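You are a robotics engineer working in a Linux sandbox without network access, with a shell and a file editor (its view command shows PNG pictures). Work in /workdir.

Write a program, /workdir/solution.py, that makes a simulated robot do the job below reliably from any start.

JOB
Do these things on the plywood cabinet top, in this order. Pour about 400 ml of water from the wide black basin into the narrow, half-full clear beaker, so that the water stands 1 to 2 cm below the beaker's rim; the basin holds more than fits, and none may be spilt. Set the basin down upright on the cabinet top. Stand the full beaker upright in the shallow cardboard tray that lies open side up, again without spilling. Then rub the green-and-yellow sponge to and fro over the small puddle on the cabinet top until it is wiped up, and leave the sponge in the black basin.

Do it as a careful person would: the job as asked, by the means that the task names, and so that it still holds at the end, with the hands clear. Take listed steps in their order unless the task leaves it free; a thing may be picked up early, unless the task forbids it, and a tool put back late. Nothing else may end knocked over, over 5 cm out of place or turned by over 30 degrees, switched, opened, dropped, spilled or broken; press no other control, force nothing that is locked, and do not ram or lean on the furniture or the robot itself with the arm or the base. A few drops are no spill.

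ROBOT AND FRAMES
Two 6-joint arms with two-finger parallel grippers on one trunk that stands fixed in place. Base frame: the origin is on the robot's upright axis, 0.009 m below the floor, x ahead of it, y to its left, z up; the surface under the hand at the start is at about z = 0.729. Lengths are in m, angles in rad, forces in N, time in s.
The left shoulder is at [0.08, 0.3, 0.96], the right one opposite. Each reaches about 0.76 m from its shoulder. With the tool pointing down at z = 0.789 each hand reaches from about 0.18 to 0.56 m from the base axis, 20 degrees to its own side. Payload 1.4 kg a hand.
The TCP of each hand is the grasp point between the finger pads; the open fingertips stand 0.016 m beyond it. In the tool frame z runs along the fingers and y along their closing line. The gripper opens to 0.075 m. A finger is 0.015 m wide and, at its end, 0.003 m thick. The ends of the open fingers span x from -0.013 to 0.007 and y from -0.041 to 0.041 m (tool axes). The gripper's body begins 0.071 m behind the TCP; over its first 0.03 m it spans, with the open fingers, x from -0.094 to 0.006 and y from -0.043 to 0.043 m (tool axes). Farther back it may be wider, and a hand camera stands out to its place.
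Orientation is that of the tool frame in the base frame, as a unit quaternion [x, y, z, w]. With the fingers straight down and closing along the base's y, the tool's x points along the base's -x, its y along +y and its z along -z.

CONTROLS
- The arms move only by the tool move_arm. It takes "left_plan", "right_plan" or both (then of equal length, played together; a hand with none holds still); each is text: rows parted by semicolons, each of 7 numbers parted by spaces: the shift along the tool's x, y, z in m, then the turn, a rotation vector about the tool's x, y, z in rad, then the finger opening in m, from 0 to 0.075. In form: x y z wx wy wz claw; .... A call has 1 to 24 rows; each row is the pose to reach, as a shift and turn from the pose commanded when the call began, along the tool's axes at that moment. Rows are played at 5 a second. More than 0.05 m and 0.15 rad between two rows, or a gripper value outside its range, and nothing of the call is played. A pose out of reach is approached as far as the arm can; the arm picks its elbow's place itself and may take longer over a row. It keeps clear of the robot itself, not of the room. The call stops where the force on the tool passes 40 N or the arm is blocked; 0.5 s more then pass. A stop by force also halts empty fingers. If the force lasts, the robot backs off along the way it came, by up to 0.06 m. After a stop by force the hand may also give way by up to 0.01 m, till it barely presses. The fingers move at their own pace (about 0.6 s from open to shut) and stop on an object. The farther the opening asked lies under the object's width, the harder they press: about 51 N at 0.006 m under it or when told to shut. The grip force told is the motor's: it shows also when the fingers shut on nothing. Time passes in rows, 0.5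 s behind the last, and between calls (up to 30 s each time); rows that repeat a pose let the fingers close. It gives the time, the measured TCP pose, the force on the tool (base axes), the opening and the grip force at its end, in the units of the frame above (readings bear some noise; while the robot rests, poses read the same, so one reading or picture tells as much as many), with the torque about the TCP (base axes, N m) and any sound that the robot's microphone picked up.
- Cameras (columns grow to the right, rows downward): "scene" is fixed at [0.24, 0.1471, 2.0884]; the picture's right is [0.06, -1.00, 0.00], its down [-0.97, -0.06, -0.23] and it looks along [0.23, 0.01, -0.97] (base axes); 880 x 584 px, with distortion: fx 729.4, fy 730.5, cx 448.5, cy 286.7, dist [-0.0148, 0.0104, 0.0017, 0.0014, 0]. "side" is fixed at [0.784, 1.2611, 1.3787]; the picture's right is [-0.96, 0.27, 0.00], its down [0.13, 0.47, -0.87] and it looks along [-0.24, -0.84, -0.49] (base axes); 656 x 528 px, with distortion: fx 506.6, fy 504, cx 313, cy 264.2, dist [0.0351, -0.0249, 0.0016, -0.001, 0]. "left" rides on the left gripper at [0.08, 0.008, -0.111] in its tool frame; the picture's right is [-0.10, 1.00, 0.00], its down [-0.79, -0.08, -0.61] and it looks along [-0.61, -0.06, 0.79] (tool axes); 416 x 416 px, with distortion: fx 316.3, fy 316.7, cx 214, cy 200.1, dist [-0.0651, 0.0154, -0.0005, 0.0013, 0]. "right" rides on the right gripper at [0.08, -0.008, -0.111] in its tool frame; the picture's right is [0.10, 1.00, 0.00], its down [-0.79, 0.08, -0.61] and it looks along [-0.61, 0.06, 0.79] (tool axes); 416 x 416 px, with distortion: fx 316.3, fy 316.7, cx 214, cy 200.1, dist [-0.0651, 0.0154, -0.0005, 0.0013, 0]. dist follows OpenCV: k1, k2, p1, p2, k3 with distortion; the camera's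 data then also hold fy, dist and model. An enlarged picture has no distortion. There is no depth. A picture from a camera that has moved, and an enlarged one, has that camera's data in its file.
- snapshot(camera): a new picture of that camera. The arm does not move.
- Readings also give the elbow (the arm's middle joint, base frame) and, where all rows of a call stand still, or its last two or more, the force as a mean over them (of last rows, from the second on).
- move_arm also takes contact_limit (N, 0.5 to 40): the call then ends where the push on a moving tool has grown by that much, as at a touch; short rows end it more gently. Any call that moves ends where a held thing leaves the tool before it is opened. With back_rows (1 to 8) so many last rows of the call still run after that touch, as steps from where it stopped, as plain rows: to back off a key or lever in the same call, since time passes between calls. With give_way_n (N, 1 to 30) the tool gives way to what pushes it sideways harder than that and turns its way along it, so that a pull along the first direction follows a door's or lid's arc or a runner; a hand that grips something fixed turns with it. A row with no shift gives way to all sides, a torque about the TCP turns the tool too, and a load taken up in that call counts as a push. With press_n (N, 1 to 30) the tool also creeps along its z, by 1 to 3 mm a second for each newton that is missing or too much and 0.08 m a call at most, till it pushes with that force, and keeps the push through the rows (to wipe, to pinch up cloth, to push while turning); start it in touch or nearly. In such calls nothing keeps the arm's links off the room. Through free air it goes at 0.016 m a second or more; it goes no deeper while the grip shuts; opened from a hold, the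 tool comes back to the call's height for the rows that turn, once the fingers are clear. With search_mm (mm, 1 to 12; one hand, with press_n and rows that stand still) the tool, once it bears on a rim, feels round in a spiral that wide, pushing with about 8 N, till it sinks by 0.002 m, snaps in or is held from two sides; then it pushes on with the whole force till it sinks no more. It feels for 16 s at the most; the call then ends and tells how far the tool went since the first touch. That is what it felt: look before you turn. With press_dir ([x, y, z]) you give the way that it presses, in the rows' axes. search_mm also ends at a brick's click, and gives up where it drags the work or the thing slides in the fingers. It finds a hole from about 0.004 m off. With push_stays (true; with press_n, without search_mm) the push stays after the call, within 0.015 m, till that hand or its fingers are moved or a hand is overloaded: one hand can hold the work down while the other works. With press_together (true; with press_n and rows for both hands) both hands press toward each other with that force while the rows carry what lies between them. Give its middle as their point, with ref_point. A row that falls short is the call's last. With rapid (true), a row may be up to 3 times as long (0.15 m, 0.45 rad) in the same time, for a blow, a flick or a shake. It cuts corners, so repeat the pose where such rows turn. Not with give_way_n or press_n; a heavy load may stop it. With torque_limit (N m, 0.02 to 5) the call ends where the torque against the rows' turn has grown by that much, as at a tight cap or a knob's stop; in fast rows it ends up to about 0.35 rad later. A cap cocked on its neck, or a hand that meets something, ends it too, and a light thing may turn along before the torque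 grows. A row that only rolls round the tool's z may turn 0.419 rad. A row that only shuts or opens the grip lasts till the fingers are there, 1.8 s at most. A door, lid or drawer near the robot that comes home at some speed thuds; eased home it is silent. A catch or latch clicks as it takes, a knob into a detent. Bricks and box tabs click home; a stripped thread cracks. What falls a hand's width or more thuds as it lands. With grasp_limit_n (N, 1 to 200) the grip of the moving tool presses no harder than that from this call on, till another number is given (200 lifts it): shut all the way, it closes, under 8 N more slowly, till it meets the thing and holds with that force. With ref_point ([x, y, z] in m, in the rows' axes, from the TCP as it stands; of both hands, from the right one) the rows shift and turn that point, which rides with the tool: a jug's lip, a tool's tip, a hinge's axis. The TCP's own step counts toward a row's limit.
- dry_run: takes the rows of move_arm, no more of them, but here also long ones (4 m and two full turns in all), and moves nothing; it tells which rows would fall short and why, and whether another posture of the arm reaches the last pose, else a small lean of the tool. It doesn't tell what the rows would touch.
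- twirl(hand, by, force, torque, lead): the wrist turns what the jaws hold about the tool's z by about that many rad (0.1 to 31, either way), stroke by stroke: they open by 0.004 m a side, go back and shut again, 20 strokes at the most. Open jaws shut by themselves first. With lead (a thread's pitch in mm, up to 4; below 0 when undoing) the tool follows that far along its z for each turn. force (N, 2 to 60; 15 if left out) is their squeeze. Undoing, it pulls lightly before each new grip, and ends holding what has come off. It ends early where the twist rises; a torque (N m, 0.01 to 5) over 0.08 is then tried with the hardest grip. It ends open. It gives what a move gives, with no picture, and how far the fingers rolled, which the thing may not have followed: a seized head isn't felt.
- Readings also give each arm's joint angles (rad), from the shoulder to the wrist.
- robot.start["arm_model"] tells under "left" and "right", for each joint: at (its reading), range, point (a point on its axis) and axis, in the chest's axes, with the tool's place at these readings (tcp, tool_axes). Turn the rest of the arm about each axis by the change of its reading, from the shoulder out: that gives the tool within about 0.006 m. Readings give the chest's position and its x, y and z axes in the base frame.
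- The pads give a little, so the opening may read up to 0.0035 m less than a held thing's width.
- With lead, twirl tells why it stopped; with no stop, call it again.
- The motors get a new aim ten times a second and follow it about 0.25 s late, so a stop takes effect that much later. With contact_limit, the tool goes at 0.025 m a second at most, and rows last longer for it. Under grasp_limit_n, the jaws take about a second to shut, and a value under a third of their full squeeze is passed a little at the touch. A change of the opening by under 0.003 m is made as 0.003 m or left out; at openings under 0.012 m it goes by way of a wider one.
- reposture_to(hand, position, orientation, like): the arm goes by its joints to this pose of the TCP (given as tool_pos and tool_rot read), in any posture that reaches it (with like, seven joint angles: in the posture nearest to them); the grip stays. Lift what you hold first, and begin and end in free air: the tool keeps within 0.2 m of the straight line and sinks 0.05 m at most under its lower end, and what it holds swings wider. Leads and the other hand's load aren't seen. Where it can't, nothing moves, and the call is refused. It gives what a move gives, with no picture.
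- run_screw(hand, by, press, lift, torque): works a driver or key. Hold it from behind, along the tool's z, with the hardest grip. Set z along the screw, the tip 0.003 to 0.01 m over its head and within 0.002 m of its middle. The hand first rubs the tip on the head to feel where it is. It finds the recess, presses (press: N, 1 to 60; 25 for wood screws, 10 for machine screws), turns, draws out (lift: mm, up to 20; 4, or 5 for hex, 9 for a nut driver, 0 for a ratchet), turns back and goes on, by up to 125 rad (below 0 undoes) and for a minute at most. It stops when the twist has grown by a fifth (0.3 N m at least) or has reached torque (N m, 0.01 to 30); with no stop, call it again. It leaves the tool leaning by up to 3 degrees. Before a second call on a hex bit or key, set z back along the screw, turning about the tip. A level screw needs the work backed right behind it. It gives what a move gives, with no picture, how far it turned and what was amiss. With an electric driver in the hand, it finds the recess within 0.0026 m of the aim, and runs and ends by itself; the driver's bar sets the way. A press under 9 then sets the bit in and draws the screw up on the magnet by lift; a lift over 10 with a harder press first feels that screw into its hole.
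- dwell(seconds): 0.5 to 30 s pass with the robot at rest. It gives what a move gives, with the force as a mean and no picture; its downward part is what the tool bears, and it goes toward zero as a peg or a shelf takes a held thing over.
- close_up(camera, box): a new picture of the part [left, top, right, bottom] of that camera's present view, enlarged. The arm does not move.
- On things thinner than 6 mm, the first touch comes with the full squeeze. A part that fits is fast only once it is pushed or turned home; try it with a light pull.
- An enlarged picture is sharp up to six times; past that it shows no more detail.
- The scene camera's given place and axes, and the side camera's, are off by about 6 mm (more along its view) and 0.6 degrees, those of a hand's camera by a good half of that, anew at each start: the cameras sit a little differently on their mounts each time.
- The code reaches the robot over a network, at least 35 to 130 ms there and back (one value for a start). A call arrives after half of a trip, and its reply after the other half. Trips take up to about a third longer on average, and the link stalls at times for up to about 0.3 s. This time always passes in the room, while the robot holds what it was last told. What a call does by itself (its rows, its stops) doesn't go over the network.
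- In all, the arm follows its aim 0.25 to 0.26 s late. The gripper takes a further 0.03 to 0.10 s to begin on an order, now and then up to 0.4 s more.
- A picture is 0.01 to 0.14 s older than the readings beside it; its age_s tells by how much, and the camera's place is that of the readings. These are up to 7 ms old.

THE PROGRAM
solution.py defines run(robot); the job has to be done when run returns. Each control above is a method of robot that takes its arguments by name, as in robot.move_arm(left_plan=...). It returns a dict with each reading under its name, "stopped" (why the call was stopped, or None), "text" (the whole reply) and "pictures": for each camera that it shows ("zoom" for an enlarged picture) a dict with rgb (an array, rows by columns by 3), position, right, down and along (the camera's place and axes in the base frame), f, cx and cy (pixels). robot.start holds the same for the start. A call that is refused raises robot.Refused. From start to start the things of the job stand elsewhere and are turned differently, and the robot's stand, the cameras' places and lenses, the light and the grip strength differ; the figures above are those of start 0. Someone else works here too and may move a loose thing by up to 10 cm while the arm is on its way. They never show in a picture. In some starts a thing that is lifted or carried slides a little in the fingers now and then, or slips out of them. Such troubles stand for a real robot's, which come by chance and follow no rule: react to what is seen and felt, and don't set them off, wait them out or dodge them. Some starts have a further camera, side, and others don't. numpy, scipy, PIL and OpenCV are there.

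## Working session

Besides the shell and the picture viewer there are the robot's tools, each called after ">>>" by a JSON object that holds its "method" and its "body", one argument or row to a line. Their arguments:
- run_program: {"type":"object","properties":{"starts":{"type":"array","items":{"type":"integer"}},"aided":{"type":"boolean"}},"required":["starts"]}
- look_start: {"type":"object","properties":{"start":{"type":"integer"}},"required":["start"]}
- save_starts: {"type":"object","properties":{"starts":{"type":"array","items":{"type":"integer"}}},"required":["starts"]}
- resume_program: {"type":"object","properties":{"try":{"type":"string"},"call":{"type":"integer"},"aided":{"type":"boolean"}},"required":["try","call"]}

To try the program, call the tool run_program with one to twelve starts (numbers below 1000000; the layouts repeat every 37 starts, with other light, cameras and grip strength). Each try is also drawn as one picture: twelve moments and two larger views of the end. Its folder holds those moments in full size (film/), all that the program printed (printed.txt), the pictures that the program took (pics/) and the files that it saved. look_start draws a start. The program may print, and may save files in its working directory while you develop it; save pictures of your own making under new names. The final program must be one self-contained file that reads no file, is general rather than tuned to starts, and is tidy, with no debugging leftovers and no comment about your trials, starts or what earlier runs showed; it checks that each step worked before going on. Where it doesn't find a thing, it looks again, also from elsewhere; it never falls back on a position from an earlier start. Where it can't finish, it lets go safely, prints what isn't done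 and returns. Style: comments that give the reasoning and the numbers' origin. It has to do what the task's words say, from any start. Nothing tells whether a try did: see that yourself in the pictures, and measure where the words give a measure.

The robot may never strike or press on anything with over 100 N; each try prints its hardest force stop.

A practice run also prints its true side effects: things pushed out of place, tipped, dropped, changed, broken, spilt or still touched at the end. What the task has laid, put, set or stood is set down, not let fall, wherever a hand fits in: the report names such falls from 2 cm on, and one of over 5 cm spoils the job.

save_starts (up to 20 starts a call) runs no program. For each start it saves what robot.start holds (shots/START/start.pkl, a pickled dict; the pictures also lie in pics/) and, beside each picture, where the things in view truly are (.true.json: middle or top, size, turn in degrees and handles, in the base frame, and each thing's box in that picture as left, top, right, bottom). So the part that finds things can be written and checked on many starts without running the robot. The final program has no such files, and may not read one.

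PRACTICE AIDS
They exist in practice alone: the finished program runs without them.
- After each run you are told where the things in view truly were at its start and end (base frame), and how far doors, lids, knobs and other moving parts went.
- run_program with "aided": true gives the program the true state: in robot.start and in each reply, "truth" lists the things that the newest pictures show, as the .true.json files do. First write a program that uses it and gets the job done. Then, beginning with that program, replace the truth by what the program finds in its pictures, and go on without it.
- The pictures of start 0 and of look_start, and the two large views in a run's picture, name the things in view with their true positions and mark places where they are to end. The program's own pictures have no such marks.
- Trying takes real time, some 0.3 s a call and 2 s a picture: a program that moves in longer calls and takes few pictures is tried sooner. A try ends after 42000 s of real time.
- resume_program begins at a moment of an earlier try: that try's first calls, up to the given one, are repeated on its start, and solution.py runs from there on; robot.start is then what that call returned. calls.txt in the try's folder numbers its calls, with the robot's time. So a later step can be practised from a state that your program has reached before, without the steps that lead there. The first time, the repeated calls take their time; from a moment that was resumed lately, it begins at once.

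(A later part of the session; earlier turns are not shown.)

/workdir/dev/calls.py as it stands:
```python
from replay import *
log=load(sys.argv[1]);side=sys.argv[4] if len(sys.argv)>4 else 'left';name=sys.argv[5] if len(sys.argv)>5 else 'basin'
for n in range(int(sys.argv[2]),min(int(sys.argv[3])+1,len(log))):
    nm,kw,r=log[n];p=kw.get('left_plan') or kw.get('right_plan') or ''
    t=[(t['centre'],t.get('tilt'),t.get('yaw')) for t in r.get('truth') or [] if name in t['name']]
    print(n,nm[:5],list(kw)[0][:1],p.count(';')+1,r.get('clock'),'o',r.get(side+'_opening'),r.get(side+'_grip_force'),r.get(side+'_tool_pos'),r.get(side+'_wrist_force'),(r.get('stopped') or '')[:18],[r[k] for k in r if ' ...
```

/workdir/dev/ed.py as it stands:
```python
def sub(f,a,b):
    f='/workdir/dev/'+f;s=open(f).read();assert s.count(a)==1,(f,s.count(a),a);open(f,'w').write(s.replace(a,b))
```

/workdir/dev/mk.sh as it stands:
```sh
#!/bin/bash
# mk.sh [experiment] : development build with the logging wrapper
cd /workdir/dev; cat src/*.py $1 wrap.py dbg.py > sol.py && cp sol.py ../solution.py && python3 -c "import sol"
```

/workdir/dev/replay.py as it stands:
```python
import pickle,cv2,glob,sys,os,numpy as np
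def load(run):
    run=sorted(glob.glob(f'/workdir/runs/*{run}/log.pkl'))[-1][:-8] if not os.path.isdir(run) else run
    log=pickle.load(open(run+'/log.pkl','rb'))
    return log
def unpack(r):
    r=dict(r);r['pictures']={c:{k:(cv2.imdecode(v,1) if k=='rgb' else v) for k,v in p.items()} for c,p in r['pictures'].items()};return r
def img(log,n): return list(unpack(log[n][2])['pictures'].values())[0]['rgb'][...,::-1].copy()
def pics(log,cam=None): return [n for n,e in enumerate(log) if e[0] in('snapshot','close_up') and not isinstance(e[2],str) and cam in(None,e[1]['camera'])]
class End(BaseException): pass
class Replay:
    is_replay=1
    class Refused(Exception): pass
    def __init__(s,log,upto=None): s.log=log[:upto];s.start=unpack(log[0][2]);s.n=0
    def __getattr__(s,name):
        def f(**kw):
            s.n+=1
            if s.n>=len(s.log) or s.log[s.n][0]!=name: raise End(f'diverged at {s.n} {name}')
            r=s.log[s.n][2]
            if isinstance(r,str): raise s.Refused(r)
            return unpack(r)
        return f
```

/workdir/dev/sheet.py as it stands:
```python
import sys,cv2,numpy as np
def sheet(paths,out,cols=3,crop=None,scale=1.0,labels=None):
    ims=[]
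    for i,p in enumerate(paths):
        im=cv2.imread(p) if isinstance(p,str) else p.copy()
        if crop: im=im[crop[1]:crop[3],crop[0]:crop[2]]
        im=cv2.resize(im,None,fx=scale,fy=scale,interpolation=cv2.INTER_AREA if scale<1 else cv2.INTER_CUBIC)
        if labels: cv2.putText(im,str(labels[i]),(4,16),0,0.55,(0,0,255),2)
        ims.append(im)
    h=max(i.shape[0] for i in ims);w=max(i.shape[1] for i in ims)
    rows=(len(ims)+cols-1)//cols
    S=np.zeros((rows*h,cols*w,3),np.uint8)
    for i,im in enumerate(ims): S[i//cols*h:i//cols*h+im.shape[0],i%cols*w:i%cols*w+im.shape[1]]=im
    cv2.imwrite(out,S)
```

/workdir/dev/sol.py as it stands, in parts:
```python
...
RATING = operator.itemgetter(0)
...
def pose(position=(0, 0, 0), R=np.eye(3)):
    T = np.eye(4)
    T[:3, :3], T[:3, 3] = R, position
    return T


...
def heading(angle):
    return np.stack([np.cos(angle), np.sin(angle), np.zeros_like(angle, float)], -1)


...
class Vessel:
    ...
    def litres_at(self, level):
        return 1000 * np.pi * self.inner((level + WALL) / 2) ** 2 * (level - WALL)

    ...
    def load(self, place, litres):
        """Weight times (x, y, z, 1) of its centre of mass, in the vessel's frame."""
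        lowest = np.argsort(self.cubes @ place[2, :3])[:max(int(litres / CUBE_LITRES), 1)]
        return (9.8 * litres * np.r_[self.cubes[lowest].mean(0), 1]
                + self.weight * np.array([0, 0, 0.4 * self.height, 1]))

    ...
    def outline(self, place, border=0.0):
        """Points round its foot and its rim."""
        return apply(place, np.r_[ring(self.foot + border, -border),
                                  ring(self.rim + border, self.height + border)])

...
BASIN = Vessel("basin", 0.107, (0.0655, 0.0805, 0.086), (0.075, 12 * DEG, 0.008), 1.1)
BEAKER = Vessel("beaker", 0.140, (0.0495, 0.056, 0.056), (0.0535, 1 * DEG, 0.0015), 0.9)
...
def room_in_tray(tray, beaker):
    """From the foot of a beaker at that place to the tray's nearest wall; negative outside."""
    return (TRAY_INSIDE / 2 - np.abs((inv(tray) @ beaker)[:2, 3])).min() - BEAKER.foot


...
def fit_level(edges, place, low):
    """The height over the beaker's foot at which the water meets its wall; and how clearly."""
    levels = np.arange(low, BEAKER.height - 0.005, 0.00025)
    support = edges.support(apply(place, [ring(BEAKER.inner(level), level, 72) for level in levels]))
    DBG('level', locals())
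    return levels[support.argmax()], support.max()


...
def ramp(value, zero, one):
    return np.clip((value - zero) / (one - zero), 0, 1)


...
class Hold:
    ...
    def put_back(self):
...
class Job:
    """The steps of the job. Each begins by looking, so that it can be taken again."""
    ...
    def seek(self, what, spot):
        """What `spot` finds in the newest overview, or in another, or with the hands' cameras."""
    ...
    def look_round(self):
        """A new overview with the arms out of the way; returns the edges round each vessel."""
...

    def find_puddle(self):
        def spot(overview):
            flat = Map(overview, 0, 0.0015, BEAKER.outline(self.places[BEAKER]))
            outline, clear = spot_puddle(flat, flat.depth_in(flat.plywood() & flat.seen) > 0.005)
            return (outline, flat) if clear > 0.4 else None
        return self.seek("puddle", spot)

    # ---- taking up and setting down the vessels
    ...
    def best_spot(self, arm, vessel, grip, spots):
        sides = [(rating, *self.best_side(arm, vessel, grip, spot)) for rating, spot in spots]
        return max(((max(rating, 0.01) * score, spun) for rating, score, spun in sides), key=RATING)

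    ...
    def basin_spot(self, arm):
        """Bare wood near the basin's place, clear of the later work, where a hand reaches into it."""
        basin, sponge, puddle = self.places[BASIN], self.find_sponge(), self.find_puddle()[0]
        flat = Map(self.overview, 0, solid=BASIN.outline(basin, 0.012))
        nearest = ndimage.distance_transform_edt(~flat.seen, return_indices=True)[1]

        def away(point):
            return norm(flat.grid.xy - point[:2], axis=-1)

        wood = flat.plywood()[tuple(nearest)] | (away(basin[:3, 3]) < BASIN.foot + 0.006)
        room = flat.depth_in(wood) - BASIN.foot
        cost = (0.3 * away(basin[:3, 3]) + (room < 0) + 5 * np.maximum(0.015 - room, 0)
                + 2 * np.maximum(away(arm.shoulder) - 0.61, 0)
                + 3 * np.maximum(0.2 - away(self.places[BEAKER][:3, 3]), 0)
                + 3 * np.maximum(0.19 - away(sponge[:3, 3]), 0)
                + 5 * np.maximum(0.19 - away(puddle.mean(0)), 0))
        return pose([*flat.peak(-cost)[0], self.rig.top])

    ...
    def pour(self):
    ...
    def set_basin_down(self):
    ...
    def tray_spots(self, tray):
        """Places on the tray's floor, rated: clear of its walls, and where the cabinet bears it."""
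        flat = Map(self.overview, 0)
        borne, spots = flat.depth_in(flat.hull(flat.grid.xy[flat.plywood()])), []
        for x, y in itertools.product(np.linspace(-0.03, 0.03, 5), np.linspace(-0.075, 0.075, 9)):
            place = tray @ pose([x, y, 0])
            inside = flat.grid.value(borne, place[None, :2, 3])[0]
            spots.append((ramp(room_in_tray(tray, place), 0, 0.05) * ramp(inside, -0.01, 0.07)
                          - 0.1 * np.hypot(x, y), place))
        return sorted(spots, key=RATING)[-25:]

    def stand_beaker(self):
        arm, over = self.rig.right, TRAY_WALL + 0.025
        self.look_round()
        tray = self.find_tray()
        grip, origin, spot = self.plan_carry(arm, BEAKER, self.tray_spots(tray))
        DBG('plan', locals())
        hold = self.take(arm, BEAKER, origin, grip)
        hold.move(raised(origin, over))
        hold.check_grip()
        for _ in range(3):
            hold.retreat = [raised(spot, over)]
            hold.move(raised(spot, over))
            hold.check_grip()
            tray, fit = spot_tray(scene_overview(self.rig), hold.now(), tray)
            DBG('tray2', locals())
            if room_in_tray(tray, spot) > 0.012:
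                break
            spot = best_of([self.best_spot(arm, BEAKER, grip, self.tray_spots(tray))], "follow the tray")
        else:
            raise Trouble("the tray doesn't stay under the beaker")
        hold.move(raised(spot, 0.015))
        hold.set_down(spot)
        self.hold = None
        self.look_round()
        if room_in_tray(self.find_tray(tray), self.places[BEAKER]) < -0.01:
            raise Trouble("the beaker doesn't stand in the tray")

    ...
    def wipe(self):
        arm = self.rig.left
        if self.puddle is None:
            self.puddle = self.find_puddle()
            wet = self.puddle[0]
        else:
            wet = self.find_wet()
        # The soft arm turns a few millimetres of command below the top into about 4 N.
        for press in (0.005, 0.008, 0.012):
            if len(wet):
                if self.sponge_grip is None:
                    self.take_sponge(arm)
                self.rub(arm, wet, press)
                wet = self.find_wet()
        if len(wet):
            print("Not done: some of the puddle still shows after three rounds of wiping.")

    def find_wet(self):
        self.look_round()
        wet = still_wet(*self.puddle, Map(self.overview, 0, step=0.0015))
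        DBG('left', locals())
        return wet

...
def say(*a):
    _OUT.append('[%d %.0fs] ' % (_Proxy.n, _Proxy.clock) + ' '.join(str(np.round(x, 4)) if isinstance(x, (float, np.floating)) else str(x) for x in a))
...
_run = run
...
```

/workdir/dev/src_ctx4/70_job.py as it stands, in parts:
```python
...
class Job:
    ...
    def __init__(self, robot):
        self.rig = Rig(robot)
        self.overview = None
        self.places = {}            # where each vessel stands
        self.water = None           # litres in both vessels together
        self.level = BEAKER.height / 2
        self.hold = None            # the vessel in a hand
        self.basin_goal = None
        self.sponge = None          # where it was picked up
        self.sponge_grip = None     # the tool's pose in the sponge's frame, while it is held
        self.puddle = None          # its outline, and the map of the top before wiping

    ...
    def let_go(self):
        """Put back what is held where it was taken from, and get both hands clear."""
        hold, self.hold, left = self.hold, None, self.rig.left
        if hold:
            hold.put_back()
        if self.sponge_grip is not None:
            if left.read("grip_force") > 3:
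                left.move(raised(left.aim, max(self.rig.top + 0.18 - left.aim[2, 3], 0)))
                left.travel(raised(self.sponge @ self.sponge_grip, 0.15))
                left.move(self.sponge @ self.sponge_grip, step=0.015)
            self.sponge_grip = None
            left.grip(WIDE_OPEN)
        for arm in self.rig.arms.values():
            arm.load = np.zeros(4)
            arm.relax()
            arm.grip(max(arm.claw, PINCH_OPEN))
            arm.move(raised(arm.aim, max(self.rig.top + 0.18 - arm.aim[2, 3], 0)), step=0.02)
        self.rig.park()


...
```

View /workdir/runs/020_start27/film.png

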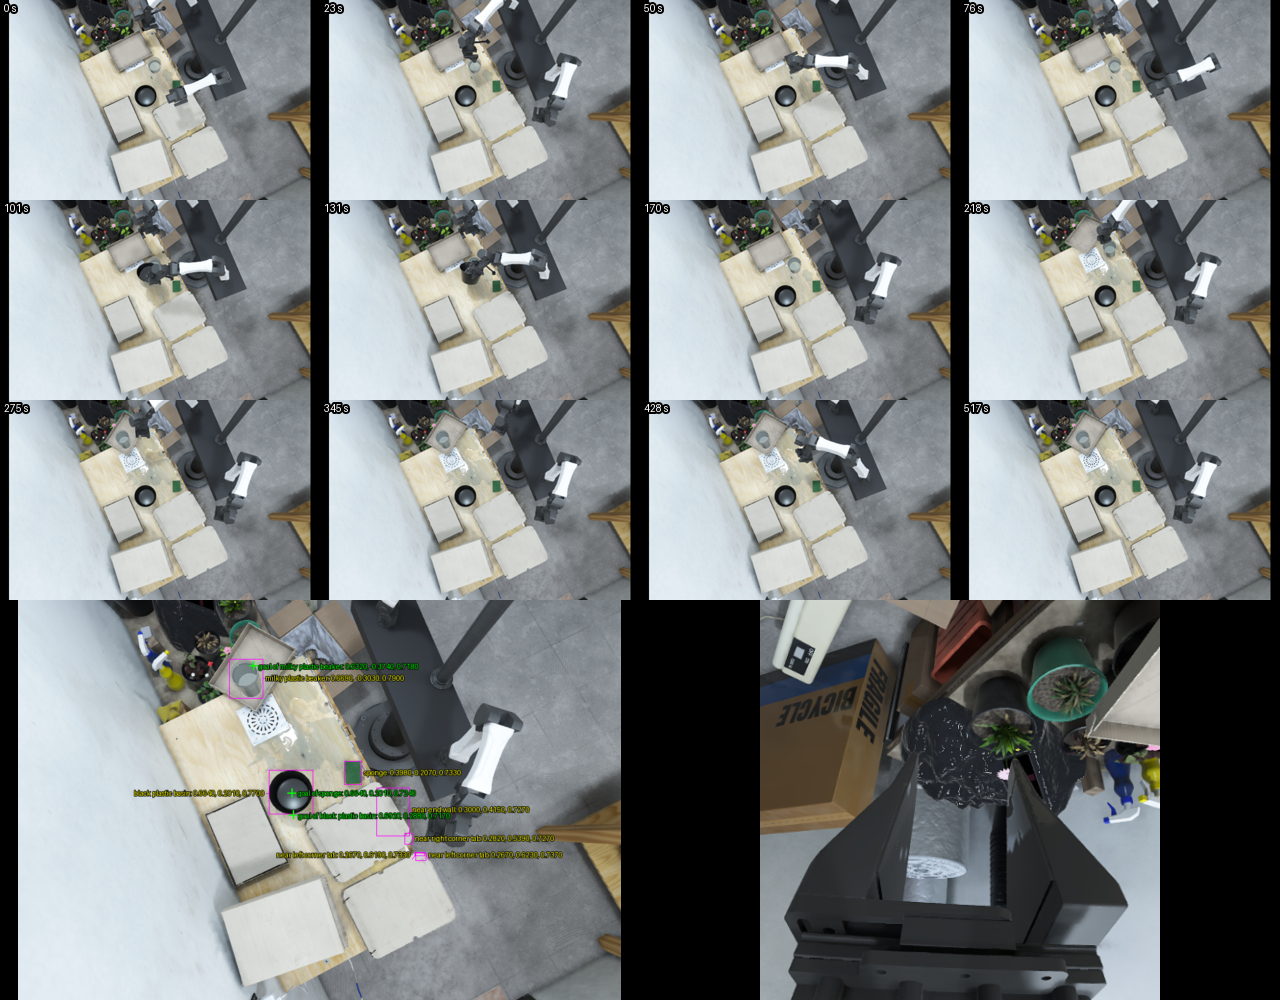

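```bash
cd /workdir/dev; python3 calls.py ../runs/020_start27 124 136 right beaker; python3 calls.py ../runs/020_start27 128 136 right hollow | sed 's/.*\] *[a-z ]*\[(/[(/' | cut -c1-100; python3 calls.py ../runs/020_start24 122 127 right beaker; ls ../runs/020_start27 ../runs/020_start27/pics | head -40; cat t_slip.py
```

```text
124 move_ r 2 179.2 o 0.0201 0.1 [0.5374, -0.0452, 0.824] [0.1, 0.6, 1.4]   [([0.509, -0.006, 0.787], 0, -153.0)]
125 move_ r 2 180.4 o 0.0119 0.1 [0.5367, -0.0457, 0.8239] [-4.8, -2.2, 0.2]   [([0.509, -0.006, 0.787], 0, -153.0)]
126 move_ r 2 181.5 o 0.0058 50.3 [0.5372, -0.0463, 0.8238] [-1.3, 0.3, 0.8]   [([0.508, -0.006, 0.787], 0, -152.0)]
127 move_ r 8 183.7 o 0.0058 49.5 [0.5373, -0.0448, 0.8274] [-3.2, -1.9, -12.3]   [([0.507, -0.006, 0.787], 0, -152.0)]
128 move_ r 4 185.1 o 0.0058 50.2 [0.5374, -0.0453, 0.8442] [4.8, 2.5, -12.5]   [([0.507, -0.006, 0.804], 1, -152.0)]
129 move_ r 7 187.1 o 0.0058 49.6 [0.5375, -0.0447, 0.8864] [-1.9, -0.2, -12.7]   [([0.507, -0.006, 0.847], 1, -152.0)]
130 move_ r 18 189.5 o 0.0 38.8 [0.5984, -0.1245, 0.9424] [3.9, 1.0, 1.5] stopped in row 8 ( ['thud'] [([0.497, -0.147, 0.787], 0, -86.0)]
131 move_ l 2 190.5 o 0.0 38.5 [0.5981, -0.1242, 0.9422] [-0.7, 0.7, -0.8]   [([0.497, -0.147, 0.787], 0, -86.0)]
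132 move_ l 1 191.2 o 0.0 38.3 [0.5981, -0.1242, 0.9422] [0.2, -0.9, -0.8]   [([0.497, -0.147, 0.787], 0, -86.0)]
133 move_ r 2 192.2 o 0.0452 0.0 [0.5981, -0.1242, 0.9422] [-1.1, -0.6, -0.3]   [([0.497, -0.147, 0.787], 0, -86.0)]
134 move_ r 1 193.0 o 0.0452 0.0 [0.5981, -0.1242, 0.9422] [-0.9, -0.1, -0.7]   [([0.497, -0.147, 0.787], 0, -86.0)]
135 move_ r 9 195.4 o 0.0452 0.0 [0.3311, -0.2167, 1.0051] [2.8, 0.9, 3.7]   [([0.497, -0.147, 0.787], 0, -86.0)]
136 move_ r 12 198.3 o 0.0452 0.0 [0.241, -0.5117, 0.9967] [0.4, -1.4, -0.2]   [([0.497, -0.147, 0.787], 0, -86.0)]
122 move_ r 2 182.9 o 0.012 0.1 [0.5513, -0.1124, 0.8293] [0.1, 0.1, 0.6]   [([0.528, -0.075, 0.785], 0, -95.0)]
123 move_ r 2 184.3 o 0.0068 57.5 [0.5496, -0.1127, 0.8286] [1.3, 0.5, 0.4]   [([0.528, -0.075, 0.785], 0, -94.0)]
124 move_ r 8 186.5 o 0.0068 58.1 [0.549, -0.112, 0.8349] [7.1, 1.9, -12.4]   [([0.525, -0.076, 0.787], 1, -94.0)]
125 move_ r 4 188.7 o 0.0 44.6 [0.5756, -0.0988, 0.9077] [-0.1, 0.3, 0.2] stopped in row 4 (  [([0.532, -0.08, 0.785], 0, -92.0)]
126 move_ l 2 189.8 o 0.0 44.1 [0.5757, -0.0989, 0.9078] [-0.1, -0.2, -0.3]   [([0.532, -0.08, 0.785], 0, -92.0)]
127 move_ l 1 190.6 o 0.0 44.6 [0.5757, -0.0989, 0.9078] [-0.3, 0.2, 0.3]   [([0.532, -0.08, 0.785], 0, -92.0)]
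../runs/020_start27:
calls.txt
film
film.png
log.pkl
pics
printed.txt
say.txt
solution.py

../runs/020_start27/pics:
000_left.json
000_left.png
000_right.json
000_right.png
000_scene.json
000_scene.png
000_side.json
000_side.png
006_zoom.json
006_zoom.png
007_zoom.json
007_zoom.png
008_zoom.json
008_zoom.png
009_zoom.json
009_zoom.png
012_right.json
012_right.png
014_right.json
014_right.png
017_right.json
017_right.png
021_right.json
021_right.png
023_right.json
023_right.png
029_left.json
029_left.png
031_left.json
from replay import *
from scipy.spatial.transform import Rotation as R
# per hold: slides (change of the true centre in the tool frame) and losses
for d in sorted(glob.glob('/workdir/runs/%s*'%sys.argv[1])):
    if not os.path.exists(d+'/log.pkl'): continue
    log=load(d);prev={};out=[];holds=0
    top=[t for t in log[0][2].get('truth') or [] if 'plywood' in t['name']]
    if not top: continue
    top=top[0]['top'][2]
    for n,(nm,kw,r) in enumerate(log):
        if nm!='move_arm' or isinstance(r,str): continue
        side='left' if 'left_plan' in kw else 'right';ves='basin' if side=='left' else 'beaker'
        t=[t for t in r.get('truth') or [] if ves in t['name']]
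        if not t: continue
        t=t[0];o=r[side+'_opening'];c=R.from_quat(r[side+'_tool_rot']).inv().apply(np.array(t['centre'])-r[side+'_tool_pos']);h=t['foot_top_z'][0]-top
        held=r[side+'_grip_force']>25 and o<.015
        if side in prev and held:
            c0,h0,t0,t1=prev[side];dc=np.linalg.norm(c-c0)
            if o<.0012: out.append('%s LOST n%d %.0f-%.0fs h%d'%(ves,n,t1-t0,r['clock']-t0,h0*1e3));prev.pop(side);continue
            if dc>.0055: out.append('%s slid%d n%d %.0f-%.0fs h%d'%(ves,dc*1e3,n,t1-t0,r['clock']-t0,h0*1e3))
            prev[side]=(c,h,t0,r['clock'])
        elif held and o>.0012: prev[side]=(c,h,r['clock'],r['clock']);holds+=1
        else: prev.pop(side,0)
    print(d.split('/')[-1],holds,'; '.join(out))Traceback (most recent call last):
  File "/workdir/dev/calls.py", line 5, in <module>
    t=[(t['centre'],t.get('tilt'),t.get('yaw')) for t in r.get('truth') or [] if name in t['name']]
        ~^^^^^^^^^^
KeyError: 'centre'
```

```bash
cd /workdir/dev; cat replay.py; cat rigs.py; cat ed.py; cat v.py; grep -A9 "carry the beaker" ../runs/020_start26/say.txt | cut -c1-200
```

```text
import pickle,cv2,glob,sys,os,numpy as np
def load(run):
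    run=sorted(glob.glob(f'/workdir/runs/*{run}/log.pkl'))[-1][:-8] if not os.path.isdir(run) else run
    log=pickle.load(open(run+'/log.pkl','rb'))
    return log
def unpack(r):
    r=dict(r);r['pictures']={c:{k:(cv2.imdecode(v,1) if k=='rgb' else v) for k,v in p.items()} for c,p in r['pictures'].items()};return r
def img(log,n): return list(unpack(log[n][2])['pictures'].values())[0]['rgb'][...,::-1].copy()
def pics(log,cam=None): return [n for n,e in enumerate(log) if e[0] in('snapshot','close_up') and not isinstance(e[2],str) and cam in(None,e[1]['camera'])]
class End(BaseException): pass
class Replay:
    is_replay=1
    class Refused(Exception): pass
    def __init__(s,log,upto=None): s.log=log[:upto];s.start=unpack(log[0][2]);s.n=0
    def __getattr__(s,name):
        def f(**kw):
            s.n+=1
            if s.n>=len(s.log) or s.log[s.n][0]!=name: raise End(f'diverged at {s.n} {name}')
            r=s.log[s.n][2]
            if isinstance(r,str): raise s.Refused(r)
            return unpack(r)
        return f
from replay import *
import sol
def rig_of(run):
    """calibrated rig + first overview of a logged run"""
    log=load(run); r=Replay(log); rig=sol.Rig(r); sol._Proxy.truth=None
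    sol.calibrate(rig); ov=sol.scene_overview(rig)
    return log,rig,ov
def view_of(log,rig,n):
    r=unpack(log[n][2]); v=sol.View(list(r['pictures'].values())[0])
    k=n
    while isinstance(log[k][2],str) or 'left_tool_pos' not in log[k][2]: k-=1
    rig.reply=log[k][2]; v.pose=rig.camera_pose(log[n][1]['camera'])
    for a in rig.arms.values(): a.claw=float(a.read('opening'))
    v.balls=np.concatenate([a.balls(a.now()) for a in rig.arms.values()]); return v
def tru(log,name,n=None):
    for k in (range(len(log)) if n is None else range(n,-1,-1)):
        for t in (not isinstance(log[k][2],str) and log[k][2].get('truth')) or []:
            if name in t['name']: return t

def draw(v,curves,h=520):
    k=h/v.rgb.shape[0]; im=cv2.resize(v.rgb[...,::-1],None,fx=k,fy=k,interpolation=cv2.INTER_CUBIC)
    for c,col in zip(curves,[(0,255,0),(0,0,255),(255,0,0),(0,255,255)]*3):
        hid=sol.hidden(v.pose[:3,3],c,v.balls)
        for p,x in zip((v.project(c)+.5)*k-.5,hid): cv2.circle(im,tuple(int(a*16) for a in np.clip(p,-99,9999)),18,(255,0,255) if x else col,-1,cv2.LINE_AA,4)
    return im
def sub(f,a,b):
    f='/workdir/dev/'+f;s=open(f).read();assert s.count(a)==1,(f,s.count(a),a);open(f,'w').write(s.replace(a,b))
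import sys
from replay import *
from sheet import sheet
# v.py run cols height n n n ...
log=load(sys.argv[1]);h=int(sys.argv[3]);ns=[int(a) for a in sys.argv[4:]]
ims=[img(log,n) for n in ns];ims=[cv2.resize(i,None,fx=h/i.shape[0],fy=h/i.shape[0],interpolation=cv2.INTER_AREA) for i in ims]
sheet(ims,'/workdir/dev/sh0.png',int(sys.argv[2]),None,1,ns)
[112 166s] best carry the beaker 0.01
[112 166s] plan pitch 30 yaws [37, 9] spot [ 0.4385 -0.2478] False
[116 177s] stands beaker scene 0.74 [-0.2  0.3  0. ]
[119 181s] at lag [ 0.3 -0.2 -0.5] [ 0.1  0.2 -0.1] o 0.0451 F [-5.5 -3.4  1.2]
[120 181s] stands beaker scene 0.73 [ 0.1 -0.1  0. ]
[123 185s] at lag [-3.3  1.2 -0.5] [0.1 0.7 0.3] o 0.0062 F [-2.1 -1.1  1.8]
[131 195s] tray2 [ 0.392 -0.26 ] 0.49 room 26.5
[135 202s] down lag [-0.8  0.9  1.3] [0.3 0.2 0.2] o 0.0062 F [-2.1 -0.2  2.7]
[145 211s] found basin [0.5931 0.1989] fit 0.85 0.94 level 21.0 ('err', array([-0.9,  2.9, -1.7]), 'tilt', 0.0, 0)
[146 211s] found beaker [ 0.4382 -0.2449] fit 0.74 0.68 level [125.5 723.1] ('err', array([-1.8, -1.9, -5.2]), 'tilt', 0.0, 1)
```

View /workdir/runs/020_start26/film.png

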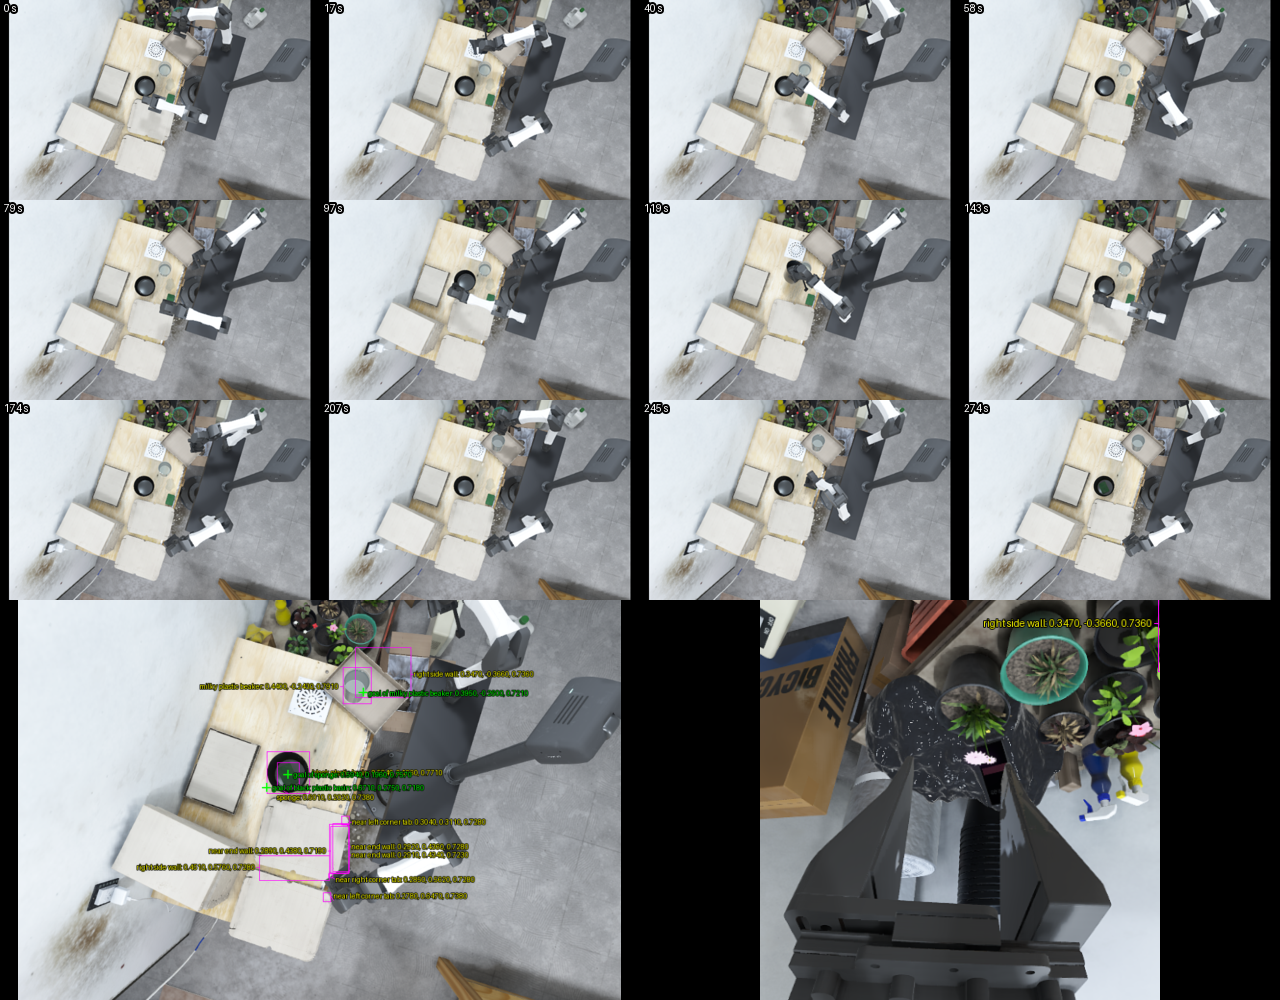

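```bash
cd /workdir/dev; cat > p.py <<'E'
from ed import sub
f='src/70_job.py'
sub(f,'''            spots.append((ramp(room_in_tray(tray, place), 0, 0.05) * ramp(inside, -0.01, 0.07)
                          - 0.1 * np.hypot(x, y), place))
        return sorted(spots, key=RATING)[-25:]
''','''            risk = max(0.06 - inside, 0) / 0.03 + np.hypot(x, y)
            spots.append((ramp(room_in_tray(tray, place), 0, 0.05) * np.exp(-risk), place))
        spots = sorted(spots, key=RATING)[-25:]
        return [(rating / spots[-1][0], place) for rating, place in spots]

    def top_up(self):
        """Check the water line from above, and pour again if it has sunk, as after a slip."""
        edges = self.look_round()[BEAKER]
        level, clear = fit_level(edges, self.places[BEAKER], 0.4 * BEAKER.height)
        if fit_level(edges, self.places[BEAKER], self.level - 0.005)[1] < 0.7 * clear:
            lost = BEAKER.litres_at(self.level) - BEAKER.litres_at(level)
            print(f"The beaker seems to have lost {1000 * lost:.0f} ml.")
            self.level, self.water = level, self.water - lost
            self.pour()
            self.set_basin_down()
            self.look_round()
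''')
sub(f,"(max(rating, 0.01) * score, spun)","(rating * score, spun)")
sub(f,'''TRAY_WALL + 0.025
        self.look_round()
''','''TRAY_WALL + 0.025
        self.top_up()
''')
sub(f,'''    def find_puddle(self):
''','''    def find_puddle(self):
        """Its outline. No one can move a puddle, so if spilt water blurs it, the last sight holds."""
''')
sub(f,'''if clear > 0.4 else None
        return self.seek("puddle", spot)
''','''if clear > 0.4 else self.puddle
        self.puddle = self.seek("puddle", spot)
        return self.puddle[0]
''')
sub(f,"self.find_puddle()[0]","self.find_puddle()")
sub(f,'''        if self.puddle is None:
            self.puddle = self.find_puddle()
            wet = self.puddle[0]
        else:
            wet = self.find_wet()
''','''        wet = self.find_puddle() if self.sponge is None else self.find_wet()
''')
E
python3 p.py; ./mk.sh
cat > t_top.py <<'E'
from replay import *
import sol
from sol import *
# replay logs through the job, report the level cross-check and the tray spots
class Done(BaseException): pass
for d in sorted(glob.glob('/workdir/runs/%s*/log.pkl'%sys.argv[1])):
    log=load(d[:-8]);out=[]
    def top_up(self):
        edges=self.look_round()[BEAKER];a=fit_level(edges,self.places[BEAKER],.056);b=fit_level(edges,self.places[BEAKER],self.level-.005)
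        out.append('lv %.1f %.2f / %.1f %.2f'%(a[0]*1e3,a[1],b[0]*1e3,b[1]))
    sol.Job.top_up=top_up
    def plan(v):
        if 'tray' in v: out.append('tray %s spot %s room %.0f'%(v['tray'][:2,3].round(2),v['spot'][:2,3].round(3),1e3*room_in_tray(v['tray'],v['spot'])))
    def wipe(s): raise Done
    sol.Job.wipe=wipe
    sol.DBG=lambda t,v: plan(v) if t=='plan' else out.append('%.2f'%v['score']) if t=='best' and 'carry' in v['what'] else None
    try: sol._run(Replay(log))
    except (Done,End): pass
    print(d.split('/')[-2],*out,flush=True)
E
(timeout 560 python3 t_top.py 020 > /tmp/a.txt 2>&1 &  timeout 560 python3 t_top.py 019 > /tmp/b.txt 2>&1; wait); cat /tmp/a.txt /tmp/b.txt; grep -h "plan pitch.*False" ../runs/020*/say.txt ../runs/019*/say.txt | sed 's/.*spot//'|tr '\n' ' '
```

```text
020_start1 lv 125.8 0.81 / 125.8 0.81 0.96 tray [ 0.58 -0.27] spot [ 0.613 -0.271] room 56
020_start22 lv 125.5 0.91 / 125.5 0.91 0.79 tray [ 0.69 -0.27] spot [ 0.659 -0.25 ] room 56
Trouble in standing the beaker in the tray: the beaker has slipped out of the fingers.
020_start24 lv 124.0 0.80 / 124.0 0.80 0.98 tray [ 0.48 -0.35] spot [ 0.518 -0.31 ] room 44 lv 123.8 0.81 / 123.8 0.81 0.98 tray [ 0.48 -0.35] spot [ 0.518 -0.31 ] room 44
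020_start25 lv 126.0 0.78 / 126.0 0.78 0.96 tray [ 0.59 -0.26] spot [ 0.588 -0.245] room 42
020_start26 lv 125.3 0.78 / 125.3 0.78 0.98 tray [ 0.39 -0.26] spot [ 0.473 -0.263] room 25
Trouble in standing the beaker in the tray: the beaker has slipped out of the fingers.
020_start27 lv 125.0 0.84 / 125.0 0.84 0.93 tray [ 0.66 -0.22] spot [ 0.623 -0.225] room 56 lv 114.5 0.71 / 127.8 0.41 0.84 tray [ 0.63 -0.37] spot [ 0.671 -0.304] room 25
020_start28 lv 127.3 0.86 / 127.3 0.86 0.98 tray [ 0.62 -0.31] spot [ 0.616 -0.312] room 56
020_start6 lv 125.8 0.72 / 125.8 0.72 0.98 tray [ 0.56 -0.3 ] spot [ 0.614 -0.297] room 42
020_start9 lv 124.5 0.92 / 124.5 0.92 0.96 tray [ 0.53 -0.24] spot [ 0.605 -0.211] room 26
019_start14 lv 125.3 0.77 / 125.3 0.77 0.98 tray [ 0.51 -0.34] spot [ 0.482 -0.286] room 26
019_start17 lv 121.5 0.59 / 121.5 0.59 0.98 tray [ 0.57 -0.2 ] spot [ 0.568 -0.2  ] room 56
019_start18 lv 124.5 0.77 / 124.5 0.77 0.98 tray [ 0.46 -0.29] spot [ 0.537 -0.257] room 25
019_start20 lv 87.8 0.56 / 123.0 0.55 0.98 tray [ 0.52 -0.22] spot [ 0.524 -0.22 ] room 56
019_start21 lv 92.3 0.59 / 123.8 0.54 0.98 tray [ 0.4  -0.23] spot [ 0.447 -0.162] room 26
019_start23 lv 126.0 0.67 / 126.0 0.67 0.98 tray [ 0.42 -0.35] spot [ 0.467 -0.283] room 26
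 [ 0.6134 -0.2706] False  [ 0.6589 -0.2504] False  [ 0.5178 -0.3104] False  [ 0.5178 -0.3104] False  [ 0.6255 -0.245 ] False  [ 0.4385 -0.2478] False  [ 0.6229 -0.2252] False  [ 0.671  -0.3036] False  [ 0.616 -0.312] False  [ 0.6141 -0.297 ] False  [ 0.6049 -0.2113] False  [ 0.4729 -0.2975] False  [ 0.568 -0.2  ] False  [ 0.5191 -0.2731] False  [ 0.524 -0.22 ] False  [ 0.4282 -0.177 ] False  [ 0.4485 -0.2992] False 
```

```bash
cd /workdir/dev; cat > p.py <<'E'
from ed import sub
f='src/70_job.py'
sub(f,"max(0.06 - inside, 0) / 0.03","max(0.06 - inside, 0) / 0.04")
sub(f,'''    def top_up(self):
        """Check the water line from above, and pour again if it has sunk, as after a slip."""
        edges = self.look_round()[BEAKER]
        level, clear = fit_level(edges, self.places[BEAKER], 0.4 * BEAKER.height)
''','''    def top_up(self, edges):
        """Pour again if the water line has sunk."""
        level, clear = fit_level(edges, self.places[BEAKER], self.level - 0.02)
''')
sub(f,'''        self.top_up()
''','''        edges = self.look_round()
        if self.mishap is BEAKER:
            self.top_up(edges[BEAKER])
''')
sub(f,'''        self.basin_goal = None
''','''        self.mishap = None          # the vessel that was in a hand when a step last failed
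        self.basin_goal = None
''')
sub(f,'''        if hold:
            hold.put_back()
''','''        if hold:
            self.mishap = hold.vessel
            hold.put_back()
''')
E
python3 p.py
cat > e7.py <<'E'

# fake "someone moved it after the look": the believed place is off
_cnt = {}
def _nth(k):
    _cnt[k] = _cnt.get(k, 0) + 1; return _cnt[k]
_rnd = [None]
def _off(lo, hi):
    a = _rnd[0].uniform(0, 2 * np.pi); v = _rnd[0].uniform(lo, hi) * heading(a); say('FAKE', v); return pose(v)
_init = Job.__init__
def init(self, robot):
    _cnt.clear(); _rnd[0] = np.random.default_rng(int(robot.start['pictures']['scene']['rgb'].sum())); _init(self, robot)
Job.__init__ = init
_pp = Job.plan_pour
def pp(self, *a):
    n = _nth('pp')
    if n == 1: self.places[BASIN] = _off(0.02, 0.1) @ self.places[BASIN]
    if n == 2: self.places[BEAKER] = _off(0.02, 0.08) @ self.places[BEAKER]
    return _pp(self, *a)
Job.plan_pour = pp
_ft = Job.find_tray
def ft(self, last=None):
    t = _ft(self, last); n = _nth('ft')
    if n == 1: self.places[BEAKER] = _off(0.015, 0.05) @ self.places[BEAKER]
    if n == 2: t = _off(0.07, 0.1) @ t
    return t
Job.find_tray = ft
_fs = Job.find_sponge
def fs(self):
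    s = _fs(self)
    if _cnt.get('ft') and _nth('fs') == 1: s = _off(0.02, 0.08) @ s
    return s
Job.find_sponge = fs
_ss = Job.stow_sponge
def ss(self):
    if _nth('ss') == 1: self.places[BASIN] = _off(0.02, 0.06) @ self.places[BASIN]
    return _ss(self)
Job.stow_sponge = ss
E
./mk.sh e7.py
```

```text
(no output)
```

>>> {"method": "run_program", "body": {
  "starts": [29,30,31],
  "aided": true
}}

```text
start 29: the program ran to its end; ended at 408 s after 295 calls; force stops 0; side effects: none; picture: runs/021_start29/film.png
truly, at the start (base frame, m): black plastic basin middle [0.616, 0.179, 0.783], turned -161.0 degrees; milky plastic beaker middle [0.479, -0.023, 0.799], turned -85.0 degrees; plywood cabinet top top [0.656, 0.253, 0.729], turned -85.0 degrees; hollow top [0.487, -0.285, 0.733], turned -78.0 degrees; sponge middle [0.347, 0.192, 0.746]; near end wall middle [0.332, -0.318, 0.748], turned to 89.2 degrees (shut 90.0, open 0.0); left side wall middle [0.452, 0.285, 0.74], turned to -8.5 degrees (shut 90.0, open 0.0); left side wall middle [0.453, 0.284, 0.735], turned to -0.0 degrees (shut 90.0, open 0.0); left side wall middle [0.452, 0.281, 0.733], turned to -0.0 degrees (shut 90.0, open 0.0); upturned empty lid middle [0.487, -0.285, 0.732], turned -78.0 degrees; near left corner tab middle [0.287, 0.263, 0.74], turned to 0.0 degrees (shut 92.0, open 0.0); near right corner tab middle [0.351, -0.419, 0.748], turned to 89.2 degrees (shut 92.0, open 0.0); flat tray blank middle [0.434, 0.412, 0.737], turned 98.0 degrees; left side wall middle [0.462, -0.171, 0.749], turned to 82.4 degrees (shut 90.0, open 0.0); right side wall middle [0.511, -0.399, 0.749], turned to 82.4 degrees (shut 90.0, open 0.0); near end wall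 middle [0.266, 0.387, 0.74], turned to -8.5 degrees (shut 90.0, open 0.0)
truly, at the end (base frame, m): black plastic basin middle [0.619, 0.179, 0.783], turned -161.0 degrees; milky plastic beaker middle [0.558, -0.241, 0.803], turned -121.0 degrees; plywood cabinet top top [0.656, 0.253, 0.729], turned -85.0 degrees; hollow top [0.487, -0.285, 0.733], turned -78.0 degrees; sponge middle [0.617, 0.176, 0.75]; near right corner tab middle [0.251, 0.512, 0.74], turned to 0.0 degrees (shut 92.0, open 0.0); near left corner tab middle [0.237, 0.596, 0.75], turned to 0.0 degrees (shut 92.0, open 0.0); near right corner tab middle [0.25, 0.51, 0.735], turned to -0.0 degrees (shut 92.0, open 0.0); near right corner tab middle [0.25, 0.514, 0.73], turned to 0.0 degrees (shut 92.0, open 0.0); near left corner tab middle [0.228, 0.603, 0.744], turned to -0.0 degrees (shut 92.0, open 0.0); near end wall middle [0.266, 0.387, 0.74], turned to -8.5 degrees (shut 90.0, open 0.0); near end wall middle [0.266, 0.385, 0.735], turned to 0.0 degrees (shut 90.0, open 0.0); near end wall middle [0.263, 0.388, 0.73], turned to 0.0 degrees (shut 90.0, open 0.0); right side wall middle [0.415, 0.538, 0.74], turned to -8.5 degrees (shut 90.0, open 0.0); left side wall middle [0.411, 0.609, 0.75], turned to -6.2 degrees (shut 90.0, open 0.0); right side wall middle [0.414, 0.537, 0.735], turned to -0.0 degrees (shut 90.0, open 0.0)
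truly, parts that move: near end wall turns from 90 (shut) to 0 (open) degrees: 89.2 at the start, 89.2 to 89.2 on the way, 89.2 at the end; left side wall turns from 90 (shut) to 0 (open) degrees: -8.5 at the start, -8.5 to -8.5 on the way, -8.5 at the end; left side wall turns from 90 (shut) to 0 (open) degrees: -0 at the start, -0 to -0 on the way, -0 at the end; left side wall turns from 90 (shut) to 0 (open) degrees: -0 at the start, -0 to -0 on the way, -0 at the end; near left corner tab turns from 92 (shut) to 0 (open) degrees: 0 at the start, 0 to 89.2 on the way, 89.2 at the end; near right corner tab turns from 92 (shut) to 0 (open) degrees: 89.2 at the start, 0 to 89.2 on the way, 89.2 at the end; left side wall turns from 90 (shut) to 0 (open) degrees: 82.4 at the start, 82.4 to 82.4 on the way, 82.4 at the end; right side wall turns from 90 (shut) to 0 (open) degrees: 82.4 at the start, -8.5 to 89.5 on the way, -8.5 at the end
Trouble in standing the beaker in the tray: the beaker doesn't stand in the tray.
Trouble in standing the beaker in the tray: the beaker has slipped out of the fingers.
Trouble in wiping up the puddle: the sponge is no longer where it was.
Trouble in leaving the sponge in the basin: the basin is no longer where it was.

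start 30: the program ran to its end; ended at 431 s after 290 calls; force stops 0; side effects: none; picture: runs/021_start30/film.png
truly, at the start (base frame, m): black plastic basin middle [0.597, 0.242, 0.772], turned 38.0 degrees; milky plastic beaker middle [0.481, 0.037, 0.789], turned -83.0 degrees; plywood cabinet top top [0.65, 0.318, 0.719], turned -83.0 degrees; hollow top [0.611, -0.237, 0.722], turned 7.0 degrees; sponge middle [0.351, 0.227, 0.735]; left side wall middle [0.446, 0.344, 0.729], turned to -8.5 degrees (shut 90.0, open 0.0); left side wall middle [0.447, 0.344, 0.724], turned to -0.0 degrees (shut 90.0, open 0.0); left side wall middle [0.446, 0.34, 0.722], turned to -0.0 degrees (shut 90.0, open 0.0); left side wall middle [0.495, -0.252, 0.738], turned to 82.4 degrees (shut 90.0, open 0.0); near left corner tab middle [0.282, 0.318, 0.729], turned to 0.0 degrees (shut 92.0, open 0.0); flat tray blank middle [0.424, 0.47, 0.726], turned 100.0 degrees; near end wall middle [0.257, 0.442, 0.729], turned to -8.5 degrees (shut 90.0, open 0.0); near end wall middle [0.257, 0.439, 0.724], turned to 0.0 degrees (shut 90.0, open 0.0); near end wall middle [0.255, 0.443, 0.72], turned to 0.0 degrees (shut 90.0, open 0.0); far left corner tab middle [0.605, 0.375, 0.739], turned to -46.0 degrees (shut 92.0, open 0.0); far left corner tab middle [0.489, -0.09, 0.742], turned to 89.2 degrees (shut 92.0, open 0.0)
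truly, at the end (base frame, m): black plastic basin middle [0.6, 0.243, 0.772], turned 37.0 degrees; milky plastic beaker middle [0.617, -0.241, 0.792], turned -117.0 degrees; plywood cabinet top top [0.65, 0.318, 0.719], turned -83.0 degrees; sponge middle [0.601, 0.242, 0.739]; near right corner tab middle [0.239, 0.566, 0.729], turned to 0.0 degrees (shut 92.0, open 0.0); near right corner tab middle [0.238, 0.564, 0.724], turned to -0.0 degrees (shut 92.0, open 0.0); near end wall middle [0.257, 0.442, 0.729], turned to -8.5 degrees (shut 90.0, open 0.0); near right corner tab middle [0.238, 0.568, 0.72], turned to 0.0 degrees (shut 92.0, open 0.0); near end wall middle [0.257, 0.439, 0.724], turned to 0.0 degrees (shut 90.0, open 0.0); near end wall middle [0.258, 0.44, 0.722], turned to 0.0 degrees (shut 90.0, open 0.0); near end wall middle [0.255, 0.443, 0.72], turned to 0.0 degrees (shut 90.0, open 0.0); near left corner tab middle [0.223, 0.65, 0.739], turned to 0.0 degrees (shut 92.0, open 0.0); near left corner tab middle [0.213, 0.657, 0.733], turned to -0.0 degrees (shut 92.0, open 0.0); right side wall middle [0.402, 0.596, 0.729], turned to -8.5 degrees (shut 90.0, open 0.0); right side wall middle [0.401, 0.595, 0.724], turned to -0.0 degrees (shut 90.0, open 0.0); near left corner tab middle [0.282, 0.318, 0.729], turned to 0.0 degrees (shut 92.0, open 0.0)
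truly, parts that move: left side wall turns from 90 (shut) to 0 (open) degrees: -8.5 at the start, -8.5 to -8.5 on the way, -8.5 at the end; left side wall turns from 90 (shut) to 0 (open) degrees: -0 at the start, -0 to -0 on the way, -0 at the end; left side wall turns from 90 (shut) to 0 (open) degrees: -0 at the start, -0 to -0 on the way, -0 at the end; left side wall turns from 90 (shut) to 0 (open) degrees: 82.4 at the start, 82.4 to 82.4 on the way, 82.4 at the end; near left corner tab turns from 92 (shut) to 0 (open) degrees: 0 at the start, 0 to 89.2 on the way, 89.2 at the end; near end wall turns from 90 (shut) to 0 (open) degrees: -8.5 at the start, -8.5 to -8.5 on the way, -8.5 at the end; near end wall turns from 90 (shut) to 0 (open) degrees: 0 at the start, 0 to 0 on the way, 0 at the end; near end wall turns from 90 (shut) to 0 (open) degrees: 0 at the start, 0 to 0 on the way, 0 at the end
Trouble in pouring the water: the basin is no longer where it was.
Trouble in pouring the water: the beaker is no longer where it was.
Trouble in wiping up the puddle: the sponge is no longer where it was.
Trouble in leaving the sponge in the basin: the basin is no longer where it was.

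start 31: the program ran to its end; ended at 410 s after 280 calls; force stops 0; side effects: none; picture: runs/021_start31/film.png
truly, at the start (base frame, m): black plastic basin middle [0.622, 0.135, 0.766], turned 163.0 degrees; milky plastic beaker middle [0.46, -0.035, 0.783], turned -93.0 degrees; plywood cabinet top top [0.672, 0.215, 0.712], turned -93.0 degrees; hollow top [0.42, -0.301, 0.716], turned -99.0 degrees; sponge middle [0.428, 0.168, 0.729]; upturned empty lid middle [0.42, -0.301, 0.715], turned -99.0 degrees; left side wall middle [0.475, 0.274, 0.723], turned to -8.5 degrees (shut 90.0, open 0.0); left side wall middle [0.476, 0.273, 0.718], turned to -0.0 degrees (shut 90.0, open 0.0); near left corner tab middle [0.308, 0.274, 0.723], turned to 0.0 degrees (shut 92.0, open 0.0); left side wall middle [0.474, 0.27, 0.716], turned to -0.0 degrees (shut 90.0, open 0.0); left side wall middle [0.471, 0.273, 0.714], turned to -0.0 degrees (shut 90.0, open 0.0); right side wall middle [0.402, -0.416, 0.732], turned to 82.4 degrees (shut 90.0, open 0.0); near left corner tab middle [0.309, 0.272, 0.718], turned to -0.0 degrees (shut 92.0, open 0.0); left side wall middle [0.437, -0.186, 0.732], turned to 82.4 degrees (shut 90.0, open 0.0); near end wall middle [0.263, -0.276, 0.731], turned to 89.2 degrees (shut 90.0, open 0.0); flat tray blank middle [0.473, 0.402, 0.72], turned 91.0 degrees
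truly, at the end (base frame, m): black plastic basin middle [0.631, 0.134, 0.766], turned 165.0 degrees; milky plastic beaker middle [0.493, -0.276, 0.787], turned -124.0 degrees; plywood cabinet top top [0.672, 0.215, 0.712], turned -93.0 degrees; hollow top [0.42, -0.301, 0.716], turned -99.0 degrees; sponge middle [0.636, 0.136, 0.733]; near right corner tab middle [0.306, 0.526, 0.723], turned to 0.0 degrees (shut 92.0, open 0.0); near right corner tab middle [0.304, 0.524, 0.718], turned to -0.0 degrees (shut 92.0, open 0.0); near left corner tab middle [0.304, 0.611, 0.733], turned to 0.0 degrees (shut 92.0, open 0.0); near right corner tab middle [0.305, 0.528, 0.714], turned to 0.0 degrees (shut 92.0, open 0.0); near left corner tab middle [0.303, 0.607, 0.729], turned to -0.0 degrees (shut 92.0, open 0.0); near right corner tab middle [0.245, -0.378, 0.73], turned to 89.2 degrees (shut 92.0, open 0.0); near left corner tab middle [0.295, 0.62, 0.727], turned to -0.0 degrees (shut 92.0, open 0.0); near end wall middle [0.304, 0.4, 0.723], turned to -8.5 degrees (shut 90.0, open 0.0); near left corner tab middle [0.294, 0.617, 0.722], turned to 0.0 degrees (shut 92.0, open 0.0); near end wall middle [0.304, 0.398, 0.718], turned to 0.0 degrees (shut 90.0, open 0.0); near end wall middle [0.302, 0.402, 0.714], turned to 0.0 degrees (shut 90.0, open 0.0)
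truly, parts that move: left side wall turns from 90 (shut) to 0 (open) degrees: -8.5 at the start, -8.5 to -8.5 on the way, -8.5 at the end; left side wall turns from 90 (shut) to 0 (open) degrees: -0 at the start, -0 to -0 on the way, -0 at the end; near left corner tab turns from 92 (shut) to 0 (open) degrees: 0 at the start, 0 to 0 on the way, 0 at the end; left side wall turns from 90 (shut) to 0 (open) degrees: -0 at the start, -0 to -0 on the way, -0 at the end; left side wall turns from 90 (shut) to 0 (open) degrees: -0 at the start, -0 to -0 on the way, -0 at the end; right side wall turns from 90 (shut) to 0 (open) degrees: 82.4 at the start, 82.4 to 89.5 on the way, 82.4 at the end; near left corner tab turns from 92 (shut) to 0 (open) degrees: -0 at the start, -0 to -0 on the way, -0 at the end; left side wall turns from 90 (shut) to 0 (open) degrees: 82.4 at the start, 82.4 to 82.4 on the way, 82.4 at the end
Trouble in pouring the water: the basin is no longer where it was.
Trouble in pouring the water: the beaker is no longer where it was.
Trouble in standing the beaker in the tray: the beaker is no longer where it was.
Trouble in wiping up the puddle: the sponge is no longer where it was.
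```

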